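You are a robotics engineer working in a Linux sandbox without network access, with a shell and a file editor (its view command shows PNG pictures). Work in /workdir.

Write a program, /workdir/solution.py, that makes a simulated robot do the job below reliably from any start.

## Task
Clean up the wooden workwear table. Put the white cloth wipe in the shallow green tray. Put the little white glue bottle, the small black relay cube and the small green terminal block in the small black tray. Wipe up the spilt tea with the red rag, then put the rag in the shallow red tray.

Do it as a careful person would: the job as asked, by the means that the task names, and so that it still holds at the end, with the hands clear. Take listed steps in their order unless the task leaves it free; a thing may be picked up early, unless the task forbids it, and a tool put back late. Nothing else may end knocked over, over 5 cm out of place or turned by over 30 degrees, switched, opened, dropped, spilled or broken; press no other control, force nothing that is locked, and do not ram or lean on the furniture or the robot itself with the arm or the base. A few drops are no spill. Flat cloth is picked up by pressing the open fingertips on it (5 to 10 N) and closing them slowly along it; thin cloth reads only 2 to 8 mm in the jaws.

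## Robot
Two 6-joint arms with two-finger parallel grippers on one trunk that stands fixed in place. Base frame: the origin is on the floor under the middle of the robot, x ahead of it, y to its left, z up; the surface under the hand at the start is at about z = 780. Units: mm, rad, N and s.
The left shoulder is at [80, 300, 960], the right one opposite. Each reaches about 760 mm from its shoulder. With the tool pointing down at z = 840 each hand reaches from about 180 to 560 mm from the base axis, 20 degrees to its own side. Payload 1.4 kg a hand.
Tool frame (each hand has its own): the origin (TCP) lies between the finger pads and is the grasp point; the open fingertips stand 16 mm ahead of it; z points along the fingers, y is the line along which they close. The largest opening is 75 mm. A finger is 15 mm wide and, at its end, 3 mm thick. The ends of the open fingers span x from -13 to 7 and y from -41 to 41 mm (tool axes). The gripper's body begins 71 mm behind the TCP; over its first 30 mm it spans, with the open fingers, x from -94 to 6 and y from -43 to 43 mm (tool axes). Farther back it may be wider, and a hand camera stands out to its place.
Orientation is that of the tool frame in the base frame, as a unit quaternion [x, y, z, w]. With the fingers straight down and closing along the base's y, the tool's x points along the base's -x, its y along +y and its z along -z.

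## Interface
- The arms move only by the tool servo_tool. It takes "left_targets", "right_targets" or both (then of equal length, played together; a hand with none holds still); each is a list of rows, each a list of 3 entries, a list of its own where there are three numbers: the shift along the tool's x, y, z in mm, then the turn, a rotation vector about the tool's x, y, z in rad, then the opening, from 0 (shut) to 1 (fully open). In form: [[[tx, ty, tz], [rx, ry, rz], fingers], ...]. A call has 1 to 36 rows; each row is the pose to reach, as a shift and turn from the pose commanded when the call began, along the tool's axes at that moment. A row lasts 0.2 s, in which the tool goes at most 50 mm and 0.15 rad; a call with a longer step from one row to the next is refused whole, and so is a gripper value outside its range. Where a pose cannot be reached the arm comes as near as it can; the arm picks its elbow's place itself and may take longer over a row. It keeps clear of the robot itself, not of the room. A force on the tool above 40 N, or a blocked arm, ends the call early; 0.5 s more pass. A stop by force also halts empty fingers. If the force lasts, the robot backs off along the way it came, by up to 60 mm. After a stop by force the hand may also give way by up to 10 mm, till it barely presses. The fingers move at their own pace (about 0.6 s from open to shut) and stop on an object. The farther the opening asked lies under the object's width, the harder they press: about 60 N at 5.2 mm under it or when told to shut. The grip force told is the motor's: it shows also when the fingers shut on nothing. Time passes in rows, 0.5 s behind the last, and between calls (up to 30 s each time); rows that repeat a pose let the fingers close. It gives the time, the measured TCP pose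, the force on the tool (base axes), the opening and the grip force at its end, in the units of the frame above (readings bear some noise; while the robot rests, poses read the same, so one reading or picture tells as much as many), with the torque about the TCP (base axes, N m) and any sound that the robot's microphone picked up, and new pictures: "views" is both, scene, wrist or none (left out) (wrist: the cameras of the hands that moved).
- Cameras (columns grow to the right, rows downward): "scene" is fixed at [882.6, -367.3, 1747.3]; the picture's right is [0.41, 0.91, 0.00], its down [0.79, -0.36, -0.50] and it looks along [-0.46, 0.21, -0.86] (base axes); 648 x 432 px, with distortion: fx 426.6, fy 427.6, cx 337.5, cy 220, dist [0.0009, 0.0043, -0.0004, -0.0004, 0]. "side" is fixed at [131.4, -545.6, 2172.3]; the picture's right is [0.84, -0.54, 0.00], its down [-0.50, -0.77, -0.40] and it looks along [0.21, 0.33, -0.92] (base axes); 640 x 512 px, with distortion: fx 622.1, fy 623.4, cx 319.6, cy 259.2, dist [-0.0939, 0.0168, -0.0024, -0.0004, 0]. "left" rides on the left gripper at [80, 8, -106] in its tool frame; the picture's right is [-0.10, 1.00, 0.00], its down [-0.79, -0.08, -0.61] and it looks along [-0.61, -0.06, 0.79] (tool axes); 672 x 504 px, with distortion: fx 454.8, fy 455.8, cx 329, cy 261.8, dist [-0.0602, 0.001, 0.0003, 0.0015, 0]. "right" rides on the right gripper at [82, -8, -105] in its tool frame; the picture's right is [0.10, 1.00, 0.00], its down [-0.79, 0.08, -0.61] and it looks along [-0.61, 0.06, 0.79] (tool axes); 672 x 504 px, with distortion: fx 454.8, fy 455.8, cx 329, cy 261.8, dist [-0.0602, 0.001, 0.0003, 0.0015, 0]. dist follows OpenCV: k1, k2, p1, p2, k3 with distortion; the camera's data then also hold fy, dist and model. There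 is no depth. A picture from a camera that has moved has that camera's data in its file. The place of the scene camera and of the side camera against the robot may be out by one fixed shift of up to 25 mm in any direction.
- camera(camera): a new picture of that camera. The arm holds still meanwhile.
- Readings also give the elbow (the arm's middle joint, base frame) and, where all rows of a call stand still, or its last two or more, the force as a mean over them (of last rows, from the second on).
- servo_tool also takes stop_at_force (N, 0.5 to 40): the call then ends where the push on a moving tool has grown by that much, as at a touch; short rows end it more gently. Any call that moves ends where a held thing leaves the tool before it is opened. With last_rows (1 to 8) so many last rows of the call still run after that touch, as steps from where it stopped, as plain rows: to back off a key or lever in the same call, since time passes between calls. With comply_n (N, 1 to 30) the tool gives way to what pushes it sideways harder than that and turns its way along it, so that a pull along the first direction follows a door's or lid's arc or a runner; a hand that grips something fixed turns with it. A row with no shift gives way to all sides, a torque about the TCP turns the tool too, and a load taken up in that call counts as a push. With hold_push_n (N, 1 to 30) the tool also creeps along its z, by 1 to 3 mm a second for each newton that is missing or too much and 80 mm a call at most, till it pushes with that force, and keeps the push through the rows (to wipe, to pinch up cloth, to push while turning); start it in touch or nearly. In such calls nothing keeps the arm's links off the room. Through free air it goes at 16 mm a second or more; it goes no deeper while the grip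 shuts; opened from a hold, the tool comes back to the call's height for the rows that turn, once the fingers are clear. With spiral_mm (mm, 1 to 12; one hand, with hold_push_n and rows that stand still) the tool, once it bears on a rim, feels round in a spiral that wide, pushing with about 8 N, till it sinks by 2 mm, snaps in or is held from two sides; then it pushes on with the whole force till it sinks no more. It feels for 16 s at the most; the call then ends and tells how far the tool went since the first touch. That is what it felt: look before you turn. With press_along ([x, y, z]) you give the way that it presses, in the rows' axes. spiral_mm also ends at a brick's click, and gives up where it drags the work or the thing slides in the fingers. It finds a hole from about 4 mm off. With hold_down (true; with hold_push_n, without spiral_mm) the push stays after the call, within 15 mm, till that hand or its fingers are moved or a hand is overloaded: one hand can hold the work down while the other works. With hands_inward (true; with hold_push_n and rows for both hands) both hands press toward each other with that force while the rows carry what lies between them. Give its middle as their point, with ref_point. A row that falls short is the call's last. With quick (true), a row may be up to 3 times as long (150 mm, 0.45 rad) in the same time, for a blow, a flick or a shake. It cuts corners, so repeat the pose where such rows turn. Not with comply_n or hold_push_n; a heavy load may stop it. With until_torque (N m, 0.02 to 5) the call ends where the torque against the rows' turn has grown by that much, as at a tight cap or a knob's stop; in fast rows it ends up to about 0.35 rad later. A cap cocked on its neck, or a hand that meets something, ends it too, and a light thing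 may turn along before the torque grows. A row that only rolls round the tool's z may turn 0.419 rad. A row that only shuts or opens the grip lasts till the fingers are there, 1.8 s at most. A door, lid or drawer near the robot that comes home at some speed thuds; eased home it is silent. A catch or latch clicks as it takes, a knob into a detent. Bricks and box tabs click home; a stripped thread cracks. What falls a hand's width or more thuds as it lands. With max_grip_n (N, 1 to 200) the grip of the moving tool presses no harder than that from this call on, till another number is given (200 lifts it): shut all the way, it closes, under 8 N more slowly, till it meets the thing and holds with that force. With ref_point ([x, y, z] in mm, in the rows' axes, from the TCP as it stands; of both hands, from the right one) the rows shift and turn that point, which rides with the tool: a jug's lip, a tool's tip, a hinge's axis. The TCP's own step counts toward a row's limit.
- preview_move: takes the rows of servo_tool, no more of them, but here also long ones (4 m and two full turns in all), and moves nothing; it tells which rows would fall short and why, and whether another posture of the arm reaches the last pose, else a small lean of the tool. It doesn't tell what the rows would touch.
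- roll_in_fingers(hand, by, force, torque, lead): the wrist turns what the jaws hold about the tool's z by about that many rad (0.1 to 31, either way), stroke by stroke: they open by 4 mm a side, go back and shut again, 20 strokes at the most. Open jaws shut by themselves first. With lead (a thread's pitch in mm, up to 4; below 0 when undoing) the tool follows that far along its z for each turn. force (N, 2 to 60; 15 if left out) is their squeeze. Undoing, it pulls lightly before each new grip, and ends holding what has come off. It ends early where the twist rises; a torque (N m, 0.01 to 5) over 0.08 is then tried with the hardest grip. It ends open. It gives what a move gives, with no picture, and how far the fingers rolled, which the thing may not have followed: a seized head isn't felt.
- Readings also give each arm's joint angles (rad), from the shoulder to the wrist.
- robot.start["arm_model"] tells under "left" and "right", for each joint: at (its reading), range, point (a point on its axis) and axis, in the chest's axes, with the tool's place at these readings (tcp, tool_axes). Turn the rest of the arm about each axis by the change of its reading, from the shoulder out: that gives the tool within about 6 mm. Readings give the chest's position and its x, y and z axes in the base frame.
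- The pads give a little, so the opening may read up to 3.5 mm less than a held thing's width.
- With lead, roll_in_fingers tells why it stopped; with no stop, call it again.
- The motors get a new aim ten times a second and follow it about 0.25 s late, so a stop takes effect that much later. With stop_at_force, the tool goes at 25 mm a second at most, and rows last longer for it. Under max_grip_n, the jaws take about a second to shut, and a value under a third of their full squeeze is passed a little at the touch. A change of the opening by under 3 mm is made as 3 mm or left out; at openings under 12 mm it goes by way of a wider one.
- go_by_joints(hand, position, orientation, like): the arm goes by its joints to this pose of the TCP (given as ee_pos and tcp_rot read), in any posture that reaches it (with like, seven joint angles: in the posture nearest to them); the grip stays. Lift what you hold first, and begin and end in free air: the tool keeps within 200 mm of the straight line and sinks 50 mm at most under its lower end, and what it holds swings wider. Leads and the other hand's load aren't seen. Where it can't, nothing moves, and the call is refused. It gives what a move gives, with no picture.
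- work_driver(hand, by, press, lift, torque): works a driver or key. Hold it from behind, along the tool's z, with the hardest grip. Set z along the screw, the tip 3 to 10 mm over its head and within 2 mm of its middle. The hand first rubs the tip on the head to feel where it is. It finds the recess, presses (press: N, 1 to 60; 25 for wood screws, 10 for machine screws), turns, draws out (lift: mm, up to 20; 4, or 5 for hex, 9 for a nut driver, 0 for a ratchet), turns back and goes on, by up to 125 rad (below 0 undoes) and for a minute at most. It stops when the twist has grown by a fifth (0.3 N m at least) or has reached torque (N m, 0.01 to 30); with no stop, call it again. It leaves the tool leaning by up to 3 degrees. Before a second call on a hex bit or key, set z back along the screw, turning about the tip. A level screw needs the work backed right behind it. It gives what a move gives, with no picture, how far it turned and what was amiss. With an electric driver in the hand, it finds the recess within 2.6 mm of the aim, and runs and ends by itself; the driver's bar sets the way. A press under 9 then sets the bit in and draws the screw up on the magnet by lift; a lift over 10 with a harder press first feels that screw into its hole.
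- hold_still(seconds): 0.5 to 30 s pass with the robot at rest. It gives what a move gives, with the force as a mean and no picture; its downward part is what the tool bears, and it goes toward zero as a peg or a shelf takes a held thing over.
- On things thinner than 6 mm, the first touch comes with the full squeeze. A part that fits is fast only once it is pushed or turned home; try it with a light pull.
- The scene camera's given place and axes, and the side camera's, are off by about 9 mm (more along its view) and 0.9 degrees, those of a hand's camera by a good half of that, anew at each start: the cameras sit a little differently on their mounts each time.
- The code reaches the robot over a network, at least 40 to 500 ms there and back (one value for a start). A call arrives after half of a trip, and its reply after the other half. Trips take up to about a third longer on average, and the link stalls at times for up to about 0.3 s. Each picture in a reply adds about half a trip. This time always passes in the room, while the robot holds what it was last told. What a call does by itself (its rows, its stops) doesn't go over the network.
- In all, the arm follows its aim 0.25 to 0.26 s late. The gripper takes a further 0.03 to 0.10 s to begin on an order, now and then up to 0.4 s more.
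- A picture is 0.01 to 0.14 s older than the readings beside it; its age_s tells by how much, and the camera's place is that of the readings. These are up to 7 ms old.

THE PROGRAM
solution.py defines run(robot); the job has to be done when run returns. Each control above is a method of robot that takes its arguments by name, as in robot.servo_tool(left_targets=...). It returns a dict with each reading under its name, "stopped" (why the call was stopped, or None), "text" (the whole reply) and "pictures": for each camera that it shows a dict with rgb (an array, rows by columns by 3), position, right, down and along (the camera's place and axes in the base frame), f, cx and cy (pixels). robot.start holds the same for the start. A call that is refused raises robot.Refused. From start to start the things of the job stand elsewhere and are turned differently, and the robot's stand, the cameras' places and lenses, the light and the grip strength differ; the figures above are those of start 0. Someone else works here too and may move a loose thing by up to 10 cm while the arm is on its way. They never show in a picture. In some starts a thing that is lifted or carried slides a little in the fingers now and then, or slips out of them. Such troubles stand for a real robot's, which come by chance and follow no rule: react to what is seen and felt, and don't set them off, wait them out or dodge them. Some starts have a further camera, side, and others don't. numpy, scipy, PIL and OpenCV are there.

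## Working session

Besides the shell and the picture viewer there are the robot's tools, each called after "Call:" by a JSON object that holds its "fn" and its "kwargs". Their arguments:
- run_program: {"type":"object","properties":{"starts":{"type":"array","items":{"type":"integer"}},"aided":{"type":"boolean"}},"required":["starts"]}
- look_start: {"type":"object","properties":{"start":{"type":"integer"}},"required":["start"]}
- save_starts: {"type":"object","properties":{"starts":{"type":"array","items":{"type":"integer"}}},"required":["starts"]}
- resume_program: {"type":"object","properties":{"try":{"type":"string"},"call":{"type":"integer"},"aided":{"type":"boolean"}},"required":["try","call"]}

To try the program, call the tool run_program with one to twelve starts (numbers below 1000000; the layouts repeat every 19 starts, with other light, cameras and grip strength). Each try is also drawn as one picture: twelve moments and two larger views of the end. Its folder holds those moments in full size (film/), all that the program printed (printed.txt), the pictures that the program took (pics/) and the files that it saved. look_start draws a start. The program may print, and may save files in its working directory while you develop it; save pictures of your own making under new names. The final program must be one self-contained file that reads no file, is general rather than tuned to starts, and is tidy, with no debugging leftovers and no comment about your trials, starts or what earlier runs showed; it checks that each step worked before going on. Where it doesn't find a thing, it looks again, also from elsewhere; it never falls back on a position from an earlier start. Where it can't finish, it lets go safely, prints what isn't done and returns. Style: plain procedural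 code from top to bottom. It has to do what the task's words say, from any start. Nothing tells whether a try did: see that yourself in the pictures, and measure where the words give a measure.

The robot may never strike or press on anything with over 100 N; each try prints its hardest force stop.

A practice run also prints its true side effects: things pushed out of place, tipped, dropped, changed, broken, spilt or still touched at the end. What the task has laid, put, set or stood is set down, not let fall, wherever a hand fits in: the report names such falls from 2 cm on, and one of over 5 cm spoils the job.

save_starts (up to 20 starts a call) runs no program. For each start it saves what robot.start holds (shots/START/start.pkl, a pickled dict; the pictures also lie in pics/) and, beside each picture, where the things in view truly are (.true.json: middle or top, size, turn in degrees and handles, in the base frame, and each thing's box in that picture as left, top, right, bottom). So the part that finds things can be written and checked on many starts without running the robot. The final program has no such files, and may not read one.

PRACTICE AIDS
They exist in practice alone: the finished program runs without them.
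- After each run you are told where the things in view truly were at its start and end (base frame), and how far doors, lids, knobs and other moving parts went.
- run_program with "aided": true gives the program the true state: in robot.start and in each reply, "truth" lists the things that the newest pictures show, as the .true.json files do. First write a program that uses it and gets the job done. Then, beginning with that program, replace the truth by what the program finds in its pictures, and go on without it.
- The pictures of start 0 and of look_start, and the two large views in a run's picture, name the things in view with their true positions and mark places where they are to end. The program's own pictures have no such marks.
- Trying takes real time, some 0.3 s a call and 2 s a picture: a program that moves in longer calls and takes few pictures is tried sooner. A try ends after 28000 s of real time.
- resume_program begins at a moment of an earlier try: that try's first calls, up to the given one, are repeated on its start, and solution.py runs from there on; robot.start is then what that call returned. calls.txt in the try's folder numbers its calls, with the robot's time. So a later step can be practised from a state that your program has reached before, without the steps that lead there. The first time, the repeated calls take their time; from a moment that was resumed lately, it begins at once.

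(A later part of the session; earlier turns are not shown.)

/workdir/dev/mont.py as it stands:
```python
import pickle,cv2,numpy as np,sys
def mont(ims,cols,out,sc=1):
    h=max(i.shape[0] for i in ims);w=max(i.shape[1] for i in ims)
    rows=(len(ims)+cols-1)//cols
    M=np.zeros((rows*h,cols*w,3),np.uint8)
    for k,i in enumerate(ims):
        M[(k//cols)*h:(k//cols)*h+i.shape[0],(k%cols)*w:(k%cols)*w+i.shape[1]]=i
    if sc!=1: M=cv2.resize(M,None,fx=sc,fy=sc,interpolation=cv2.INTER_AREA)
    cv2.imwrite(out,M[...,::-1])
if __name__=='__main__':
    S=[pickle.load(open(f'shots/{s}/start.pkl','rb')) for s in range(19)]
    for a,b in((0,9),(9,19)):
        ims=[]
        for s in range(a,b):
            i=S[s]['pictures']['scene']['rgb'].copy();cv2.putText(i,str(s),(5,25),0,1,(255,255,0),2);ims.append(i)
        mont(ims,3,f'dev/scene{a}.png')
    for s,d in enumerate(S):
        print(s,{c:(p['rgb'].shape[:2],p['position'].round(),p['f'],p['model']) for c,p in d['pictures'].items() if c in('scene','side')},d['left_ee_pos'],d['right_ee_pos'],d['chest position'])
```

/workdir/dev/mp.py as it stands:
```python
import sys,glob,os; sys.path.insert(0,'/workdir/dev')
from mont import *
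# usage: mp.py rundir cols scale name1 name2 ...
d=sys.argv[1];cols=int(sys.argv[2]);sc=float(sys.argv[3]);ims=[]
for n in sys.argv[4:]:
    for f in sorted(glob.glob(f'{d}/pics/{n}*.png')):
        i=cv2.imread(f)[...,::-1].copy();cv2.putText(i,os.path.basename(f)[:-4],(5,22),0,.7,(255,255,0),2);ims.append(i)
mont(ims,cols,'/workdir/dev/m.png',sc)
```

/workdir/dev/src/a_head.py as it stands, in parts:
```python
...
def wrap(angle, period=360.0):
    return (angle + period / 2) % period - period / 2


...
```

```bash
cd /workdir/dev; df -h /workdir | tail -1; ls ../runs/003_start1/pics | head; cat > wrap.py <<'E'


# ==== development wrapper (not part of the final program)
import pickle as _pk, traceback as _tb, time as _time, functools as _ft
_LOG, _TR, _ST = [], [], {"depth": 0, "t": 0.0, "w": None}
np.set_printoptions(precision=1, suppress=True, linewidth=200)


def _slim(r):
    r = dict(r)
    r["pictures"] = {c: {k: v for k, v in p.items() if k != "rgb"} for c, p in (r.get("pictures") or {}).items()}
    return r


def _say(text):
    _TR.append(f"{len(_LOG):3d} {_ST['t']:6.1f} " + "  " * _ST["depth"] + text)


def _brief(v):
    if isinstance(v, SimpleNamespace):
        d = vars(v)
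        if "thing" in d:
            return f"<seen {_brief(v.thing)} score {v.score:.2f}>"
        if "place" in d and "name" in d:
            return f"<{v.name} {v.place} yaw {v.yaw:.0f} {d.get('rest', v.size)}>"
        if "camera" in d:
            return f"<view {v.camera}>"
        if "robot" in d:
            return ""
        return "<" + " ".join(f"{k}={_brief(x)}" for k, x in d.items() if k in ("name", "point", "heading", "pitch", "width", "foot")) + ">"
    if isinstance(v, np.ndarray):
        if v.shape == (3, 3):
            return "R" + str(Rotation.from_matrix(v * (-1, 1, -1)).as_euler("ZYX", degrees=True) * (1, -1, 1))
        return str(v) if v.size < 8 else f"arr{v.shape}"
    if isinstance(v, (tuple, list)) and len(v) < 10:
        return "(" + ", ".join(_brief(x) for x in v) + ")"
    if isinstance(v, (float, np.floating)):
        return f"{v:.1f}"
    if isinstance(v, dict):
        return "{..}"
    return str(v)[:100]


def _traced(f, quiet=False):
    @_ft.wraps(f)
    def g(*a, **k):
        if not quiet:
            _say(f.__name__ + " " + " ".join(_brief(x) for x in a) + " " + " ".join(f"{n}={_brief(x)}" for n, x in k.items()))
        _ST["depth"] += 1
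        try:
            out = f(*a, **k)
        except RuntimeError as e:
            _say(f"!! {e}")
            raise
        finally:
            _ST["depth"] -= 1
        if quiet:
            _say(f.__name__ + " " + " ".join(_brief(x) for x in a) + " -> " + _brief(out))
        elif out is not None:
            _say("  -> " + _brief(out))
        return out
    return g


class _Proxy:
    def __init__(self, robot):
        self._r, self.start, self.Refused = robot, robot.start, robot.Refused

    def __getattr__(self, name):
        def call(**k):
            try:
                r = getattr(self._r, name)(**k)
            except self.Refused as e:
                _say(f"REFUSED {name} {e}")
                raise
            _LOG.append((name, k, _slim(r)))
            _ST["t"] = r.get("t", _ST["t"])
            for h in ("left", "right"):
                if h + "_targets" in k:
                    rows = k[h + "_targets"]
                    _say(f". {h[0]} n{len(rows)} d{np.array(rows[-1][0])} o{rows[-1][2] * 75:.0f} => {np.array(r[h + '_ee_pos'])} "
                         f"{_brief(Rotation.from_quat(r[h + '_tcp_rot']).as_matrix())} F{np.array(r[h + '_ft_force'])} g{r[h + '_finger_gap']}/{r[h + '_finger_force']} "
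                         + " ".join(f"{n}={v}" for n, v in k.items() if "targets" not in n and n != "press_along") + (f" STOP {r['stopped']}" if r["stopped"] else "")
                         + "".join(" | " + l[:160] for l in r["text"].split("\n") if l and not l.startswith(("left_", "right_", "chest", "t:", "truth"))))
            if name != "servo_tool":
                _say(f". {name} {k}")
            return r
        return call


for _n in _LOUD:
    if _n in globals():
        globals()[_n] = _traced(globals()[_n])
for _n in _QUIET:
    if _n in globals():
        globals()[_n] = _traced(globals()[_n], True)
_run = run


def run(robot):
    t0 = _time.process_time()
    try:
        _run(_Proxy(robot))
    except Exception:
        print(_tb.format_exc()[-1500:])
    finally:
        _pk.dump((_slim(robot.start), _LOG), open("log.pkl", "wb"))
        open("trace.txt", "w").write("\n".join(_TR) + "\n")
        print(f"calls {len(_LOG)} t {_ST['t']:.0f} cpu {_time.process_time() - t0:.0f}")
E
cat > build.sh <<'E'
#!/bin/bash
# build.sh [final]
cd /workdir/dev
join() { cat src/a_head.py src/b_see.py src/c_move.py src/d_job.py; }
if [ "$1" = final ]; then join > ../solution.py; else
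{ join; echo; echo '_LOUD = "put_wipe put_part do_tea locate look_at survey take_part set_part take_cloth lay_cloth mop travel settle touch_down rise park recover check_place in_black_tray check_cloth tuck_in calibrate note tea_left inspect_hold".split()'
echo '_QUIET = "sight_rigid sight_flat plan_grasp plan_pinch sight_inside cloth_outside".split()'; cat wrap.py; } > ../solution.py; fi
python3 -m py_compile ../solution.py && wc -l ../solution.py
E
chmod +x build.sh; echo >> src/d_job.py; ./build.sh; tail -c 200 src/c_move.py | cat -A | tail -4; rm -rf ../__pycache__
```

```text
/dev/vda        252G  2.1G   80G   3% /
000_left.json
000_left.png
000_right.json
000_right.png
000_scene.json
000_scene.png
000_side.json
000_side.png
007_right.json
007_right.png
1214 ../solution.py
            spot = found.thing.place$
    return None$
$
$
```

Call:
{"fn": "run_program", "kwargs": {"starts": [0,1,2,3], "aided": true}}

```text
start 0: the program ran to its end; ended at 363 s after 226 calls; force stops 0; side effects: none; picture: runs/006_start0/film.png
truly, at the start (base frame, mm): white wipe middle [400.0, -332.0, 781.0], its own corners [[501.0, -381.0, 781.0], [499.0, -381.0, 783.0], [301.0, -376.0, 782.0], [301.0, -379.0, 781.0]], 52% lying open; green pass tray top [369.0, -142.0, 783.0], turned -21.0 degrees; glue bottle middle [303.0, -432.0, 827.0], turned -173.0 degrees; black parts tray middle [641.0, -332.0, 800.0], turned 90.0 degrees; relay middle [483.0, -557.0, 793.0], turned -160.0 degrees; four-way terminal block middle [643.0, -523.0, 789.0], turned 177.0 degrees; shop rag middle [448.0, 241.0, 781.0], its own corners [[587.0, 134.0, 782.0], [558.0, 371.0, 784.0], [318.0, 345.0, 782.0], [346.0, 107.0, 781.0]], 100% lying open; red reject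 tray middle [360.0, 31.0, 791.0], turned 1.0 degrees; green pass tray middle [369.0, -142.0, 791.0], turned -21.0 degrees
truly, at the end (base frame, mm): white wipe middle [385.0, -151.0, 790.0], its own corners [[424.0, -216.0, 785.0], [418.0, -216.0, 787.0], [326.0, -156.0, 786.0], [331.0, -162.0, 785.0]], 26% lying open; green pass tray top [369.0, -142.0, 783.0], turned -21.0 degrees; glue bottle middle [303.0, -432.0, 827.0], turned -173.0 degrees; black parts tray middle [641.0, -332.0, 800.0], turned 90.0 degrees; relay middle [656.0, -376.0, 797.0], turned 133.0 degrees; four-way terminal block middle [636.0, -325.0, 793.0], turned 178.0 degrees; shop rag middle [359.0, 36.0, 799.0], its own corners [[384.0, 7.0, 785.0], [376.0, 85.0, 785.0], [307.0, 70.0, 785.0], [343.0, -20.0, 793.0]], 22% lying open; red reject tray middle [360.0, 31.0, 791.0], turned 1.0 degrees; green pass tray middle [369.0, -142.0, 791.0], turned -21.0 degrees
glue bottle: it is not where it was seen; trying again
glue bottle: it is not where it was seen; trying again
glue bottle: it is not where it was seen; trying again
glue bottle: it is not where it was seen; trying again
glue bottle: it is not where it was seen; trying again
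glue bottle: it is not where it was seen; trying again
glue bottle: it is not where it was seen; trying again
terminal block: the fingers don't get down to it; trying again
terminal block: the fingers don't get down to it; trying again
terminal block: the fingers don't get down to it; trying again
calls 226 t 363 cpu 31

start 1: the program ran to its end; ended at 346 s after 200 calls; force stops 0; side effects: none; picture: runs/006_start1/film.png
truly, at the start (base frame, mm): white wipe middle [400.0, -282.0, 781.0], its own corners [[501.0, -331.0, 781.0], [499.0, -331.0, 783.0], [301.0, -326.0, 782.0], [301.0, -329.0, 781.0]], 52% lying open; green pass tray top [396.0, -126.0, 783.0], turned 8.0 degrees; glue bottle middle [303.0, -464.0, 827.0], turned -2.0 degrees; black parts tray middle [627.0, -90.0, 800.0], turned 83.0 degrees; relay middle [491.0, -386.0, 793.0], turned -17.0 degrees; four-way terminal block middle [635.0, -344.0, 789.0], turned -68.0 degrees; shop rag middle [448.0, 291.0, 781.0], its own corners [[587.0, 184.0, 782.0], [558.0, 421.0, 784.0], [318.0, 395.0, 782.0], [346.0, 157.0, 781.0]], 100% lying open; red reject tray middle [390.0, 50.0, 791.0], turned -180.0 degrees; green pass tray middle [396.0, -126.0, 791.0], turned 8.0 degrees
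truly, at the end (base frame, mm): white wipe middle [391.0, -125.0, 791.0], its own corners [[436.0, -166.0, 785.0], [447.0, -161.0, 787.0], [329.0, -173.0, 786.0], [331.0, -175.0, 785.0]], 28% lying open; green pass tray top [396.0, -126.0, 783.0], turned 8.0 degrees; glue bottle middle [303.0, -464.0, 827.0], turned -2.0 degrees; black parts tray middle [627.0, -90.0, 800.0], turned 83.0 degrees; relay middle [637.0, -51.0, 797.0], turned 35.0 degrees; four-way terminal block middle [625.0, -105.0, 793.0], turned -6.0 degrees; shop rag middle [378.0, 51.0, 801.0], its own corners [[411.0, 82.0, 785.0], [411.0, 78.0, 791.0], [310.0, 13.0, 788.0], [336.0, 57.0, 785.0]], 20% lying open; red reject tray middle [390.0, 50.0, 791.0], turned -180.0 degrees; green pass tray middle [396.0, -126.0, 791.0], turned 8.0 degrees
glue bottle: it is not where it was seen; trying again
glue bottle: it is not where it was seen; trying again
glue bottle: it is not where it was seen; trying again
glue bottle: it is not where it was seen; trying again
glue bottle: it is not where it was seen; trying again
glue bottle: it is not where it was seen; trying again
glue bottle: it is not where it was seen; trying again
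terminal block: the fingers don't get down to it; trying again
calls 200 t 346 cpu 29

start 2: the program ran to its end; ended at 360 s after 235 calls; force stops 0; side effects: none; picture: runs/006_start2/film.png
truly, at the start (base frame, mm): white wipe middle [400.0, -282.0, 781.0], its own corners [[501.0, -331.0, 781.0], [499.0, -331.0, 783.0], [301.0, -326.0, 782.0], [301.0, -329.0, 781.0]], 52% lying open; green pass tray top [346.0, -128.0, 783.0], turned -5.0 degrees; glue bottle middle [400.0, -442.0, 827.0], turned 134.0 degrees; black parts tray middle [714.0, -211.0, 800.0], turned -55.0 degrees; relay middle [564.0, -473.0, 793.0], turned -85.0 degrees; four-way terminal block middle [621.0, -336.0, 789.0], turned 22.0 degrees; shop rag middle [448.0, 291.0, 781.0], its own corners [[587.0, 184.0, 782.0], [558.0, 421.0, 784.0], [318.0, 395.0, 782.0], [346.0, 157.0, 781.0]], 100% lying open; red reject tray middle [390.0, 50.0, 791.0], turned -180.0 degrees; green pass tray middle [346.0, -128.0, 791.0], turned -5.0 degrees
truly, at the end (base frame, mm): white wipe middle [340.0, -129.0, 795.0], its own corners [[350.0, -179.0, 785.0], [389.0, -159.0, 785.0], [330.0, -173.0, 785.0], [343.0, -173.0, 785.0]], 21% lying open; green pass tray top [346.0, -128.0, 783.0], turned -5.0 degrees; glue bottle middle [400.0, -442.0, 827.0], turned 134.0 degrees; black parts tray middle [714.0, -211.0, 800.0], turned -55.0 degrees; relay middle [739.0, -237.0, 797.0], turned 10.0 degrees; four-way terminal block middle [706.0, -204.0, 793.0], turned 35.0 degrees; shop rag middle [385.0, 39.0, 801.0], its own corners [[402.0, 2.0, 785.0], [432.0, 87.0, 785.0], [299.0, 49.0, 801.0], [337.0, 69.0, 785.0]], 22% lying open; red reject tray middle [390.0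, 50.0, 791.0], turned 180.0 degrees; green pass tray middle [346.0, -128.0, 791.0], turned -5.0 degrees
glue bottle: it is not where it was seen; trying again
glue bottle: it is not where it was seen; trying again
glue bottle: it is not where it was seen; trying again
glue bottle: it is not where it was seen; trying again
glue bottle: it is not where it was seen; trying again
glue bottle: it is not where it was seen; trying again
glue bottle: it is not where it was seen; trying again
relay: it meets something above the tray's floor; trying again
terminal block: the fingers don't get down to it; trying again
terminal block: the fingers don't get down to it; trying again
calls 235 t 360 cpu 29

start 3: the program ran to its end; ended at 324 s after 193 calls; force stops 0; side effects: none; picture: runs/006_start3/film.png
truly, at the start (base frame, mm): white wipe middle [400.0, -282.0, 781.0], its own corners [[501.0, -331.0, 781.0], [499.0, -331.0, 783.0], [301.0, -326.0, 782.0], [301.0, -329.0, 781.0]], 52% lying open; green pass tray top [399.0, -113.0, 783.0], turned 1.0 degrees; glue bottle middle [386.0, -363.0, 827.0], turned -112.0 degrees; black parts tray middle [611.0, -179.0, 800.0], turned 33.0 degrees; relay middle [323.0, -394.0, 793.0], turned 84.0 degrees; four-way terminal block middle [598.0, -384.0, 789.0], turned 15.0 degrees; shop rag middle [448.0, 291.0, 781.0], its own corners [[587.0, 184.0, 782.0], [558.0, 421.0, 784.0], [318.0, 395.0, 782.0], [346.0, 157.0, 781.0]], 100% lying open; red reject tray middle [390.0, 50.0, 791.0], turned -180.0 degrees; green pass tray middle [399.0, -113.0, 791.0], turned 1.0 degrees
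truly, at the end (base frame, mm): white wipe middle [396.0, -108.0, 794.0], its own corners [[404.0, -145.0, 785.0], [399.0, -146.0, 789.0], [392.0, -142.0, 785.0], [400.0, -141.0, 785.0]], 21% lying open; green pass tray top [399.0, -113.0, 783.0], turned 1.0 degrees; glue bottle middle [443.0, -352.0, 793.0], turned -73.0 degrees; black parts tray middle [611.0, -179.0, 800.0], turned 33.0 degrees; relay middle [636.0, -144.0, 797.0], turned -137.0 degrees; four-way terminal block middle [594.0, -188.0, 793.0], turned -43.0 degrees; shop rag middle [387.0, 54.0, 799.0], its own corners [[481.0, 51.0, 785.0], [426.0, 78.0, 785.0], [357.0, 100.0, 787.0], [356.0, 21.0, 785.0]], 21% lying open; red reject tray middle [390.0, 50.0, 791.0], turned -180.0 degrees; green pass tray middle [399.0, -113.0, 791.0], turned 1.0 degrees
glue bottle: it is not where it was seen; trying again
glue bottle: it is not where it was seen; trying again
glue bottle: it is not where it was seen; trying again
glue bottle: it is not where it was seen; trying again
glue bottle: it is not where it was seen; trying again
glue bottle: it is not where it was seen; trying again
glue bottle: it is not where it was seen; trying again
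calls 193 t 324 cpu 30
```

```bash
cd /workdir
cut -c1-230 runs/006_start0/trace.txt | head -130
```

```text
  0    0.0 calibrate  {..} 
  0    0.0   sight_rigid  <view scene> black tray -> <seen <black tray [ 624.8 -320.9  780. ] yaw 91 (0, 0)> score 0.92>
  0    0.0   sight_rigid  <view right> black tray -> <seen <black tray [ 661.6 -339.1  780. ] yaw 90 (0, 0)> score 0.45>
  0    0.0   sight_rigid  <view left> black tray -> None
  0    0.0   sight_rigid  <view side> black tray -> <seen <black tray [ 635.7 -312.4  780. ] yaw 90 (0, 0)> score 0.85>
  0    0.0   sight_rigid  <view scene> green tray -> <seen <green tray [ 339.7 -134.6  780. ] yaw 161 (0, 0)> score 0.50>
  0    0.0   sight_rigid  <view right> green tray -> <seen <green tray [ 379.8 -145.   780. ] yaw 159 (0, 0)> score 0.33>
  0    0.0   sight_rigid  <view left> green tray -> None
  0    0.0   sight_rigid  <view side> green tray -> None
  0    0.0   sight_rigid  <view scene> red tray -> <seen <red tray [323.9  42.5 780. ] yaw 3 (0, 0)> score 0.48>
  0    0.0   sight_rigid  <view right> red tray -> None
  0    0.0   sight_rigid  <view left> red tray -> None
  0    0.0   sight_rigid  <view side> red tray -> <seen <red tray [354.6  54.8 780. ] yaw 1 (0, 0)> score 0.72>
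  0    0.0   -> {'side', 'scene', 'right'}
  0    0.0 survey  (black tray, green tray, red tray, glue bottle, relay, terminal block, wipe, rag, tea) (scene, side) {..} 
  0    0.0   sight_rigid  <view scene> black tray -> <seen <black tray [ 650.8 -330.3  780. ] yaw 91 (0, 0)> score 0.92>
  0    0.0   sight_rigid  <view scene> green tray -> <seen <green tray [ 369.3 -140.7  780. ] yaw 160 (0, 0)> score 0.49>
  0    0.0   sight_rigid  <view scene> red tray -> <seen <red tray [356.4  35.1 780. ] yaw 2 (0, 0)> score 0.42>
  0    0.0   sight_flat  <view scene> wipe -> <seen <wipe [ 408.  -331.5  780. ] yaw 180 [206. 100.   5.]> score 1.00>
  0    0.0   sight_rigid  <view scene> glue bottle -> <seen <glue bottle [ 310.4 -434.9  780. ] yaw -4 (0, 0)> score 0.72>
  0    0.0   note  <glue bottle [ 310.4 -434.9  780. ] yaw -4 (0, 0)> 
  0    0.0   sight_rigid  <view scene> relay -> <seen <relay [ 496.3 -554.8  780. ] yaw 187 (0, 0)> score 0.69>
  0    0.0   note  <relay [ 496.3 -554.8  780. ] yaw 187 (0, 0)> 
  0    0.0   sight_rigid  <view scene> terminal block -> <seen <terminal block [ 652.6 -520.3  780. ] yaw -0 (0, 0)> score 0.94>
  0    0.0   note  <terminal block [ 652.6 -520.3  780. ] yaw -0 (0, 0)> 
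  0    0.0   note  <wipe [ 408.  -331.5  780. ] yaw 180 [206. 100.   5.]> 
  0    0.0   sight_flat  <view scene> rag -> <seen <rag [447.8 241.5 780. ] yaw 97 [249.1 247.3   5. ]> score 0.89>
  0    0.0   note  <rag [447.8 241.5 780. ] yaw 97 [249.1 247.3   5. ]> 
  0    0.0   sight_flat  <view scene> tea -> <seen <tea [572.3  41.1 780. ] yaw 135 [72.1 63.6  5. ]> score 1.00>
  0    0.0   note  <tea [572.3  41.1 780. ] yaw 135 [72.1 63.6  5. ]> 
  0    0.0   -> {'rag', 'wipe', 'black tray', 'red tray', 'glue bottle', 'terminal block', 'relay', 'tea', 'green tr
  0    0.0 park  left 
  0    0.0   travel  left [ 256.6  437.7 1005. ] R[35. -0.  0.] 
  1    4.1     . l n8 d[ 51.2 136.8   7.9] o75 => [ 256.8  438.9 1004.6] R[34.6 -0.5  0.4] F[2.7 1.7 1.8] g74.9/0.0  | left joints allow a turn about the tool's z of: [2.094, -2.094]
  1    4.1 put_wipe  
  1    4.1   locate  right glue bottle 
  1    4.1     look_at  right [ 310.4 -434.9  780. ] 330 
  1    4.1       travel  right [ 253.5 -404.2  971.6] R[-28.3  -0.    0. ] 
  2    5.9         . r n6 d[  80.4 -104.5   38.8] o75 => [ 254.1 -404.7  972. ] R[-28.8   1.2  -1.9] F[ 5.7 -0.5  3.5] g74.9/0.0  | right joints allow a turn about the tool's z of: [2.094, -2.269]
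  3    5.9       . camera {'camera': 'right'}
  3    5.9       -> <view right>
  3    5.9     sight_rigid  <view right> green tray -> None
  3    5.9     sight_flat  <view right> wipe -> <seen <wipe [ 358.2 -331.2  780. ] yaw 0 [144. 100.   5.]> score 0.80>
  3    5.9     sight_rigid  <view right> glue bottle -> <seen <glue bottle [ 299.2 -439.2  780. ] yaw -28 (0, 0)> score 0.94>
  3    5.9     note  <glue bottle [ 299.2 -439.2  780. ] yaw -28 (0, 0)> 
  3    5.9     -> <glue bottle [ 299.2 -439.2  780. ] yaw -28 (0, 0)>
  3    5.9   locate  right wipe 
  3    5.9     look_at  right [ 408.  -331.5  780. ] 350 
  3    5.9       travel  right [ 317.  -323.3  982.4] R[-5.2  5.   0. ] 
  4    8.3         . r n5 d[-16.  101.3 -13.5] o75 => [ 313.4 -323.8  982.2] R[-7.2  6.1 -2.1] F[-5.4  0.4 -2.7] g74.9/0.0  | right joints allow a turn about the tool's z of: [2.094, -2.269]
  5    8.3       . camera {'camera': 'right'}
  5    8.3       -> <view right>
  5    8.3     sight_flat  <view right> wipe -> <seen <wipe [ 409. -331.  780.] yaw 180 [204. 102.   5.]> score 0.96>
  5    8.3     note  <wipe [ 409. -331.  780.] yaw 180 [204. 102.   5.]> 
  5    8.3     -> <wipe [ 409. -331.  780.] yaw 180 [204. 102.   5.]>
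  5    8.3   take_cloth  right <wipe [ 409. -331.  780.] yaw 180 [204. 102.   5.]> 
  5    8.3     plan_pinch  right <wipe [ 409. -331.  780.] yaw 180 [204. 102.   5.]> -> ([ 409. -331.  797.], R[90. -0.  0.])
  5    8.3     travel  right [ 409. -331.  887.] R[90. -0.  0.] 
  6   12.7       . r n17 d[-85.1   8.8 104.6] o60 => [ 415.1 -331.6  891.8] R[88.6 -2.1 -2.1] F[0.7 0.8 1.4] g60.1/0.0  | right joints allow a turn about the tool's z of: [3.665, -0.524]
  6   12.7     settle  right [ 409. -331.  887.] R[90. -0.  0.] 8 
  6   12.7       -> True
  6   12.7     settle  right [ 409. -331.  815.] R[90. -0.  0.] 6 step=12 stop_at_force=14
  7   16.5       . r n7 d[-3.2  9.  76.5] o60 => [ 408.8 -329.8  814.9] R[89.  -2.3 -1.2] F[ 0.5 -0.6  1.5] g60.1/0.0 stop_at_force=14 | right joints allow a turn about the tool's z of: [3.665, -0.524]
  7   16.5       -> True
  8   16.5     . camera {'camera': 'right'}
  8   16.5     touch_down  right [ 409. -331.  797.] R[90. -0.  0.] 5 
  9   18.7       . r n6 d[ 0.3  0.2 20.9] o60 => [ 409.8 -330.9  802.5] R[88.9 -2.5 -1.2] F[0.2 0.1 0.4] g60.1/0.1 stop_at_force=5 STOP stopped in row 6 (right hand): the force on the tool changed by as much as was asked; the comm
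  9   18.7       -> 5.5
 10   20.2     . r n4 d[0 0 0] o60 => [ 412.9 -331.3  800.9] R[88.8 -2.7 -2.2] F[-1.2 -0.2  6.2] g59.8/0.1 hold_push_n=7 | right joints allow a turn about the tool's z of: [3.665, -0.524]
 11   30.6     . r n13 d[0 0 0] o0 => [ 420.4 -335.8  800.3] R[88.6 -3.8 -3.8] F[-1.1  0.5  9.4] g2.9/59.7 max_grip_n=200 hold_push_n=7 | right joints allow a turn about the tool's z of: [3.665, -0.524]
 12   31.7     . r n2 d[0 0 0] o0 => [ 420.4 -335.8  800.3] R[88.6 -3.8 -3.8] F[-1.5  0.   8.7] g2.9/59.9  | right joints allow a turn about the tool's z of: [3.665, -0.524]
 12   31.7     rise  right 850.0 step=10
 13   33.8       . r n7 d[  3.3  -3.3 -49.5] o0 => [ 408.9 -332.8  824.2] R[88.9 -2.7 -0.4] F[-0.2  0.4 -1.8] g2.9/60.2  | right joints allow a turn about the tool's z of: [3.665, -0.524]
 14   35.2       . r n4 d[  4.  -11.8 -25.6] o0 => [ 421.1 -334.3  849.5] R[88.8 -3.2 -3.4] F[-1.1  0.  -1.4] g2.9/60.1  | right joints allow a turn about the tool's z of: [3.665, -0.524]
 14   35.2     rise  right 1005.0 step=20
 15   37.5       . r n8 d[   8.7   -9.3 -155. ] o0 => [ 419.6 -334.3 1007.7] R[89.  -3.3 -3.8] F[-4.1 -0.8 -3.4] g2.9/60.0  | right joints allow a turn about the tool's z of: [3.665, -0.524]
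 15   37.5   lay_cloth  right green tray 
 15   37.5     survey  (green tray) (scene, side) 
 16   37.5       . camera {'camera': 'scene'}
 16   37.5       sight_rigid  <view scene> green tray -> <seen <green tray [ 368.9 -140.5  780. ] yaw 160 (0, 0)> score 0.50>
 16   37.5       -> {'green tray'}
 16   37.5     travel  right (371.5, -141.7, 1005.0) R[69.6 -0.   0. ] 
 17   40.1       . r n8 d[-191.6   50.8  -11.7] o0 => [ 373.3 -144.8 1011. ] R[68.6  0.6 -4.3] F[-2.9 -2.2 -1.7] g2.9/60.0  | right joints allow a turn about the tool's z of: [2.793, -1.396]
 18   40.1     . camera {'camera': 'right'}
 18   40.1     survey  (green tray) (scene, side) 
 19   40.1       . camera {'camera': 'scene'}
 19   40.1       sight_rigid  <view scene> green tray -> <seen <green tray [ 367.7 -139.9  780. ] yaw 160 (0, 0)> score 0.47>
 19   40.1       -> {'green tray'}
 20   43.8     . r n12 d[ -0.9  13.3 140.4] o0 => [ 373.6 -139.7  871.4] R[68.4 -0.2 -2.6] F[-0.4 -0.3  0.9] g2.9/60.0  | right joints allow a turn about the tool's z of: [2.793, -1.396]
 20   43.8     settle  right [ 371.5 -141.7  820. ] R[69.6 -0.   0. ] 6 step=10 stop_at_force=10
 21   46.5       . r n7 d[ 2.4  3.5 51.3] o0 => [ 371.6 -140.3  820.5] R[68.3 -0.2 -2.6] F[0.  0.3 1.8] g2.9/60.0 stop_at_force=10 | right joints allow a turn about the tool's z of: [2.793, -1.396]
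 21   46.5       -> True
 22   53.2     . r n4 d[0 0 0] o32 => [ 371.  -141.2  819.6] R[68.2 -0.3 -2.4] F[-0.8 -1.1  0.9] g32.0/0.0  | right joints allow a turn about the tool's z of: [2.793, -1.396]
 22   53.2     rise  right 930.0 step=15
 23   55.9       . r n10 d[   0.5   -4.7 -110.3] o32 => [ 368.3 -142.6  919.6] R[68.  -1.6 -1.5] F[ 0.8  0.  -2.3] g32.0/0.1  | right joints allow a turn about the tool's z of: [2.793, -1.396]
 24   56.7       . r n1 d[ -2.   -2.3 -10.4] o32 => [ 371.1 -140.5  930.4] R[68.  -0.5 -2.3] F[ 3.5  1.5 -1.3] g32.0/0.1  | right joints allow a turn about the tool's z of: [2.793, -1.396]
 24   56.7     look_at  right [ 371.5 -141.7  790. ] 340 
 24   56.7       travel  right [ 294.6 -180.8  983.8] R[26.9  5.   0. ] 
 25   59.0         . r n8 d[ 66.4  53.6 -55.1] o75 => [ 296.8 -178.2  987.6] R[26.4  7.7 -1.7] F[2.1 2.7 2.2] g74.9/0.1  | right joints allow a turn about the tool's z of: [2.094, -2.094]
 26   59.0       . camera {'camera': 'right'}
 26   59.0       -> <view right>
 27   59.0     . camera {'camera': 'scene'}
 27   59.0   -> True
 27   59.0 put_part  glue bottle 
 27   59.0   survey  (black tray, green tray, red tray, glue bottle, relay, terminal block) (scene) 
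 28   59.0     . camera {'camera': 'scene'}
 28   59.0     sight_rigid  <view scene> black tray -> <seen <black tray [ 650.8 -330.3  780. ] yaw 91 (0, 0)> score 0.91>
 28   59.0     sight_rigid  <view scene> green tray -> <seen <green tray [ 368.2 -140.2  780. ] yaw 159 (0, 0)> score 0.43>
 28   59.0     sight_rigid  <view scene> red tray -> <seen <red tray [356.6  34.8 780. ] yaw 2 (0, 0)> score 0.47>
 28   59.0     sight_flat  <view scene> wipe -> None
 28   59.0     sight_rigid  <view scene> glue bottle -> <seen <glue bottle [ 310.2 -434.9  780. ] yaw -74 (0, 0)> score 0.73>
 28   59.0     sight_rigid  <view scene> relay -> <seen <relay [ 496.4 -555.   780. ] yaw 188 (0, 0)> score 0.67>
 28   59.0     sight_rigid  <view scene> terminal block -> <seen <terminal block [ 653.5 -520.6  780. ] yaw -1 (0, 0)> score 1.03>
 28   59.0     -> {'black tray', 'red tray', 'glue bottle', 'terminal block', 'relay', 'green tray'}
 28   59.0   locate  right glue bottle 
 28   59.0     look_at  right [ 299.2 -439.2  780. ] 330 
 28   59.0       travel  right [ 243.3 -406.7  971.6] R[-30.2  -0.    0. ] 
 29   63.8         . r n12 d[ 150.4 -180.8    1.1] o75 => [ 238.9 -408.2  974. ] R[-31.7   1.4  -2.3] F[-0.7  1.2 -1.1] g74.9/0.1  | right joints allow a turn about the tool's z of: [2.094, -2.269]
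 30   63.8       . camera {'camera': 'right'}
 30   63.8       -> <view right>
 30   63.8     sight_rigid  <view right> green tray -> None
 30   63.8     sight_flat  <view right> wipe -> None
 30   63.8     sight_rigid  <view right> glue bottle -> <seen <glue bottle [ 299.2 -439.8  780. ] yaw -28 (0, 0)> score 0.92>
 30   63.8     note  <glue bottle [ 299.2 -439.8  780. ] yaw -28 (0, 0)> 
 30   63.8     -> <glue bottle [ 299.2 -439.8  780. ] yaw -28 (0, 0)>
 30   63.8   take_part  <glue bottle [ 299.2 -439.8  780. ] yaw -28 (0, 0)> 
 30   63.8     plan_grasp  <glue bottle [ 299.2 -439.8  780. ] yaw -28 (0, 0)> -> <point=[ 298.2 -436.1  826.8] heading=-75.3 pitch=40.0>
 30   63.8     travel  right [ 288.4 -398.8  872.7] R[-75.3  40.    0. ] 
 31   67.5       . r n12 d[-34.8  38.2 100.6] o75 => [ 287.6 -398.8  872.5] R[-76.8  42.3  -0.3] F[-4.5 -2.1 -0.1] g74.9/0.1  | right joints allow a turn about the tool's z of: [0.873, -3.491]
 31   67.5     settle  right [ 288.4 -398.8  872.7] R[-75.3  40.    0. ] 6 
```

View /workdir/runs/006_start0/film.png

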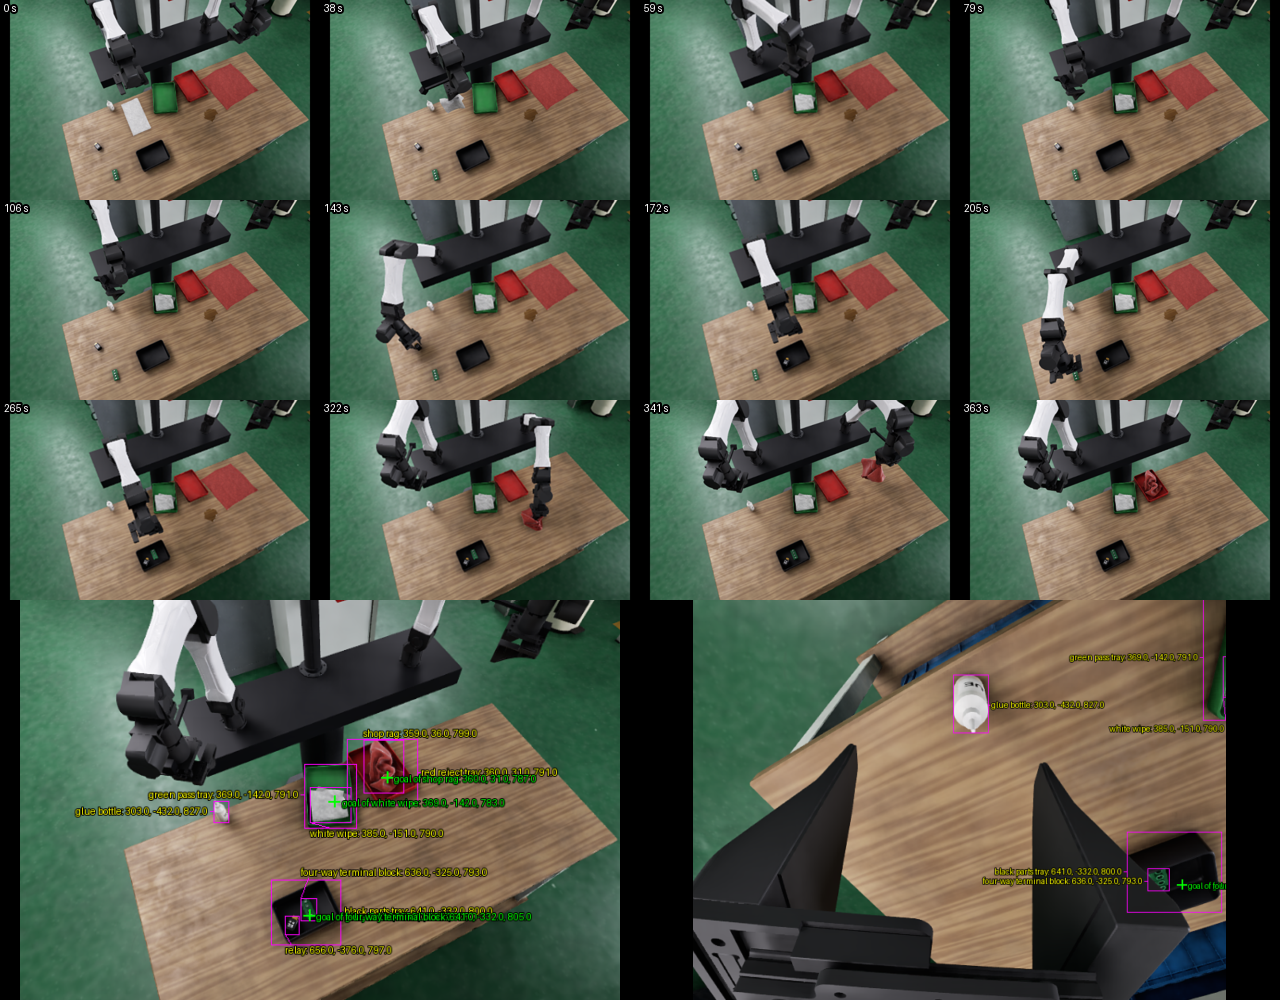

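```bash
cd /workdir; sed -i 's/("left_", "right_", "chest", "t:", "truth")/("left", "right", "chest", "t:", "truth")/' dev/wrap.py; sed -e 's/ | [a-z]* joints allow.*//' runs/006_start0/trace.txt | cut -c1-200 | sed -n 130,160p; ls runs/006_start0/pics | grep png | tr '\n' ' '; python3 dev/mp.py runs/006_start0 3 0.7 030_ 032_ 03[3-9]_r 04[0-3]_r
```

```text
 31   67.5     settle  right [ 288.4 -398.8  872.7] R[-75.3  40.    0. ] 6 
 31   67.5       -> True
 31   67.5     check_place  <glue bottle [ 299.2 -439.8  780. ] yaw -28 (0, 0)> <point=[ 298.2 -436.1  826.8] heading=-75.3 pitch=40.0> 
 32   67.5       . camera {'camera': 'right'}
 32   67.5       sight_rigid  <view right> green tray -> None
 32   67.5       sight_flat  <view right> wipe -> <seen <wipe [ 350.6 -562.2  780. ] yaw 111 [208.1  54.2   5. ]> score 1.00>
 32   67.5       sight_rigid  <view right> glue bottle -> None
 32   67.5       !! it is not where it was seen
 32   67.5     !! it is not where it was seen
 32   67.5   recover  right 
 32   67.5     rise  right 910 step=15
 33   69.2       . r n3 d[-25.3  -0.1 -27.7] o75 => [ 286.2 -397.7  905. ] R[-76.2  42.   -1.2] F[-0.7 -1.5 -2.1] g74.9/0.0 
 33   69.2   survey  (black tray, green tray, red tray, glue bottle, relay, terminal block) (scene) 
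 34   69.2     . camera {'camera': 'scene'}
 34   69.2     sight_rigid  <view scene> black tray -> <seen <black tray [ 650.4 -330.3  780. ] yaw 91 (0, 0)> score 0.92>
 34   69.2     sight_rigid  <view scene> green tray -> None
 34   69.2     sight_rigid  <view scene> red tray -> <seen <red tray [355.4  36.1 780. ] yaw 2 (0, 0)> score 0.43>
 34   69.2     sight_flat  <view scene> wipe -> None
 34   69.2     sight_rigid  <view scene> glue bottle -> <seen <glue bottle [ 310.  -434.9  780. ] yaw -31 (0, 0)> score 0.73>
 34   69.2     sight_rigid  <view scene> relay -> <seen <relay [ 496.4 -555.   780. ] yaw 188 (0, 0)> score 0.67>
 34   69.2     sight_rigid  <view scene> terminal block -> <seen <terminal block [ 652.8 -520.7  780. ] yaw 0 (0, 0)> score 0.94>
 34   69.2     -> {'black tray', 'red tray', 'glue bottle', 'terminal block', 'relay'}
 34   69.2   locate  right glue bottle 
 34   69.2     look_at  right [ 299.2 -439.8  780. ] 330 
 34   69.2       travel  right [ 243.4 -407.2  971.6] R[-30.3  -0.    0. ] 
 35   73.3         . r n12 d[-43.8 -44.9 -49.2] o75 => [ 243.9 -406.8  975.2] R[-31.9   2.4  -2.3] F[-2.1  2.5 -2.2] g74.9/0.2 
 36   73.3       . camera {'camera': 'right'}
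 36   73.3       -> <view right>
 36   73.3     sight_rigid  <view right> green tray -> None
 36   73.3     sight_flat  <view right> wipe -> None
 36   73.3     sight_rigid  <view right> glue bottle -> <seen <glue bottle [ 298.4 -439.   780. ] yaw -27 (0, 0)> score 0.90>
000_left.png 000_right.png 000_scene.png 000_side.png 004_right.png 006_right.png 010_right.png 021_scene.png 023_right.png 024_scene.png 034_right.png 035_scene.png 036_scene.png 038_right.png 041_right.png 043_scene.png 045_right.png 048_right.png 050_scene.png 052_right.png 055_right.png 057_scene.png 059_right.png 062_right.png 064_scene.png 066_right.png 069_right.png 071_scene.png 073_right.png 076_right.png 078_scene.png 080_right.png 083_right.png 085_scene.png 087_right.png 090_right.png 093_right.png 100_scene.png 102_right.png 106_right.png 107_scene.png 120_right.png 121_scene.png 122_scene.png 124_right.png 126_right.png 128_right.png 136_scene.png 138_right.png 141_right.png 143_right.png 150_scene.png 152_right.png 155_right.png 158_right.png 166_scene.png 168_right.png 171_right.png 173_right.png 183_scene.png 185_right.png 188_right.png 189_scene.png 200_right.png 201_scene.png 204_left.png 205_scene.png 207_left.png 209_left.png 213_left.png 237_scene.png 239_right.png 241_scene.png 243_left.png 244_scene.png 251_left.png 252_scene.png 
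```

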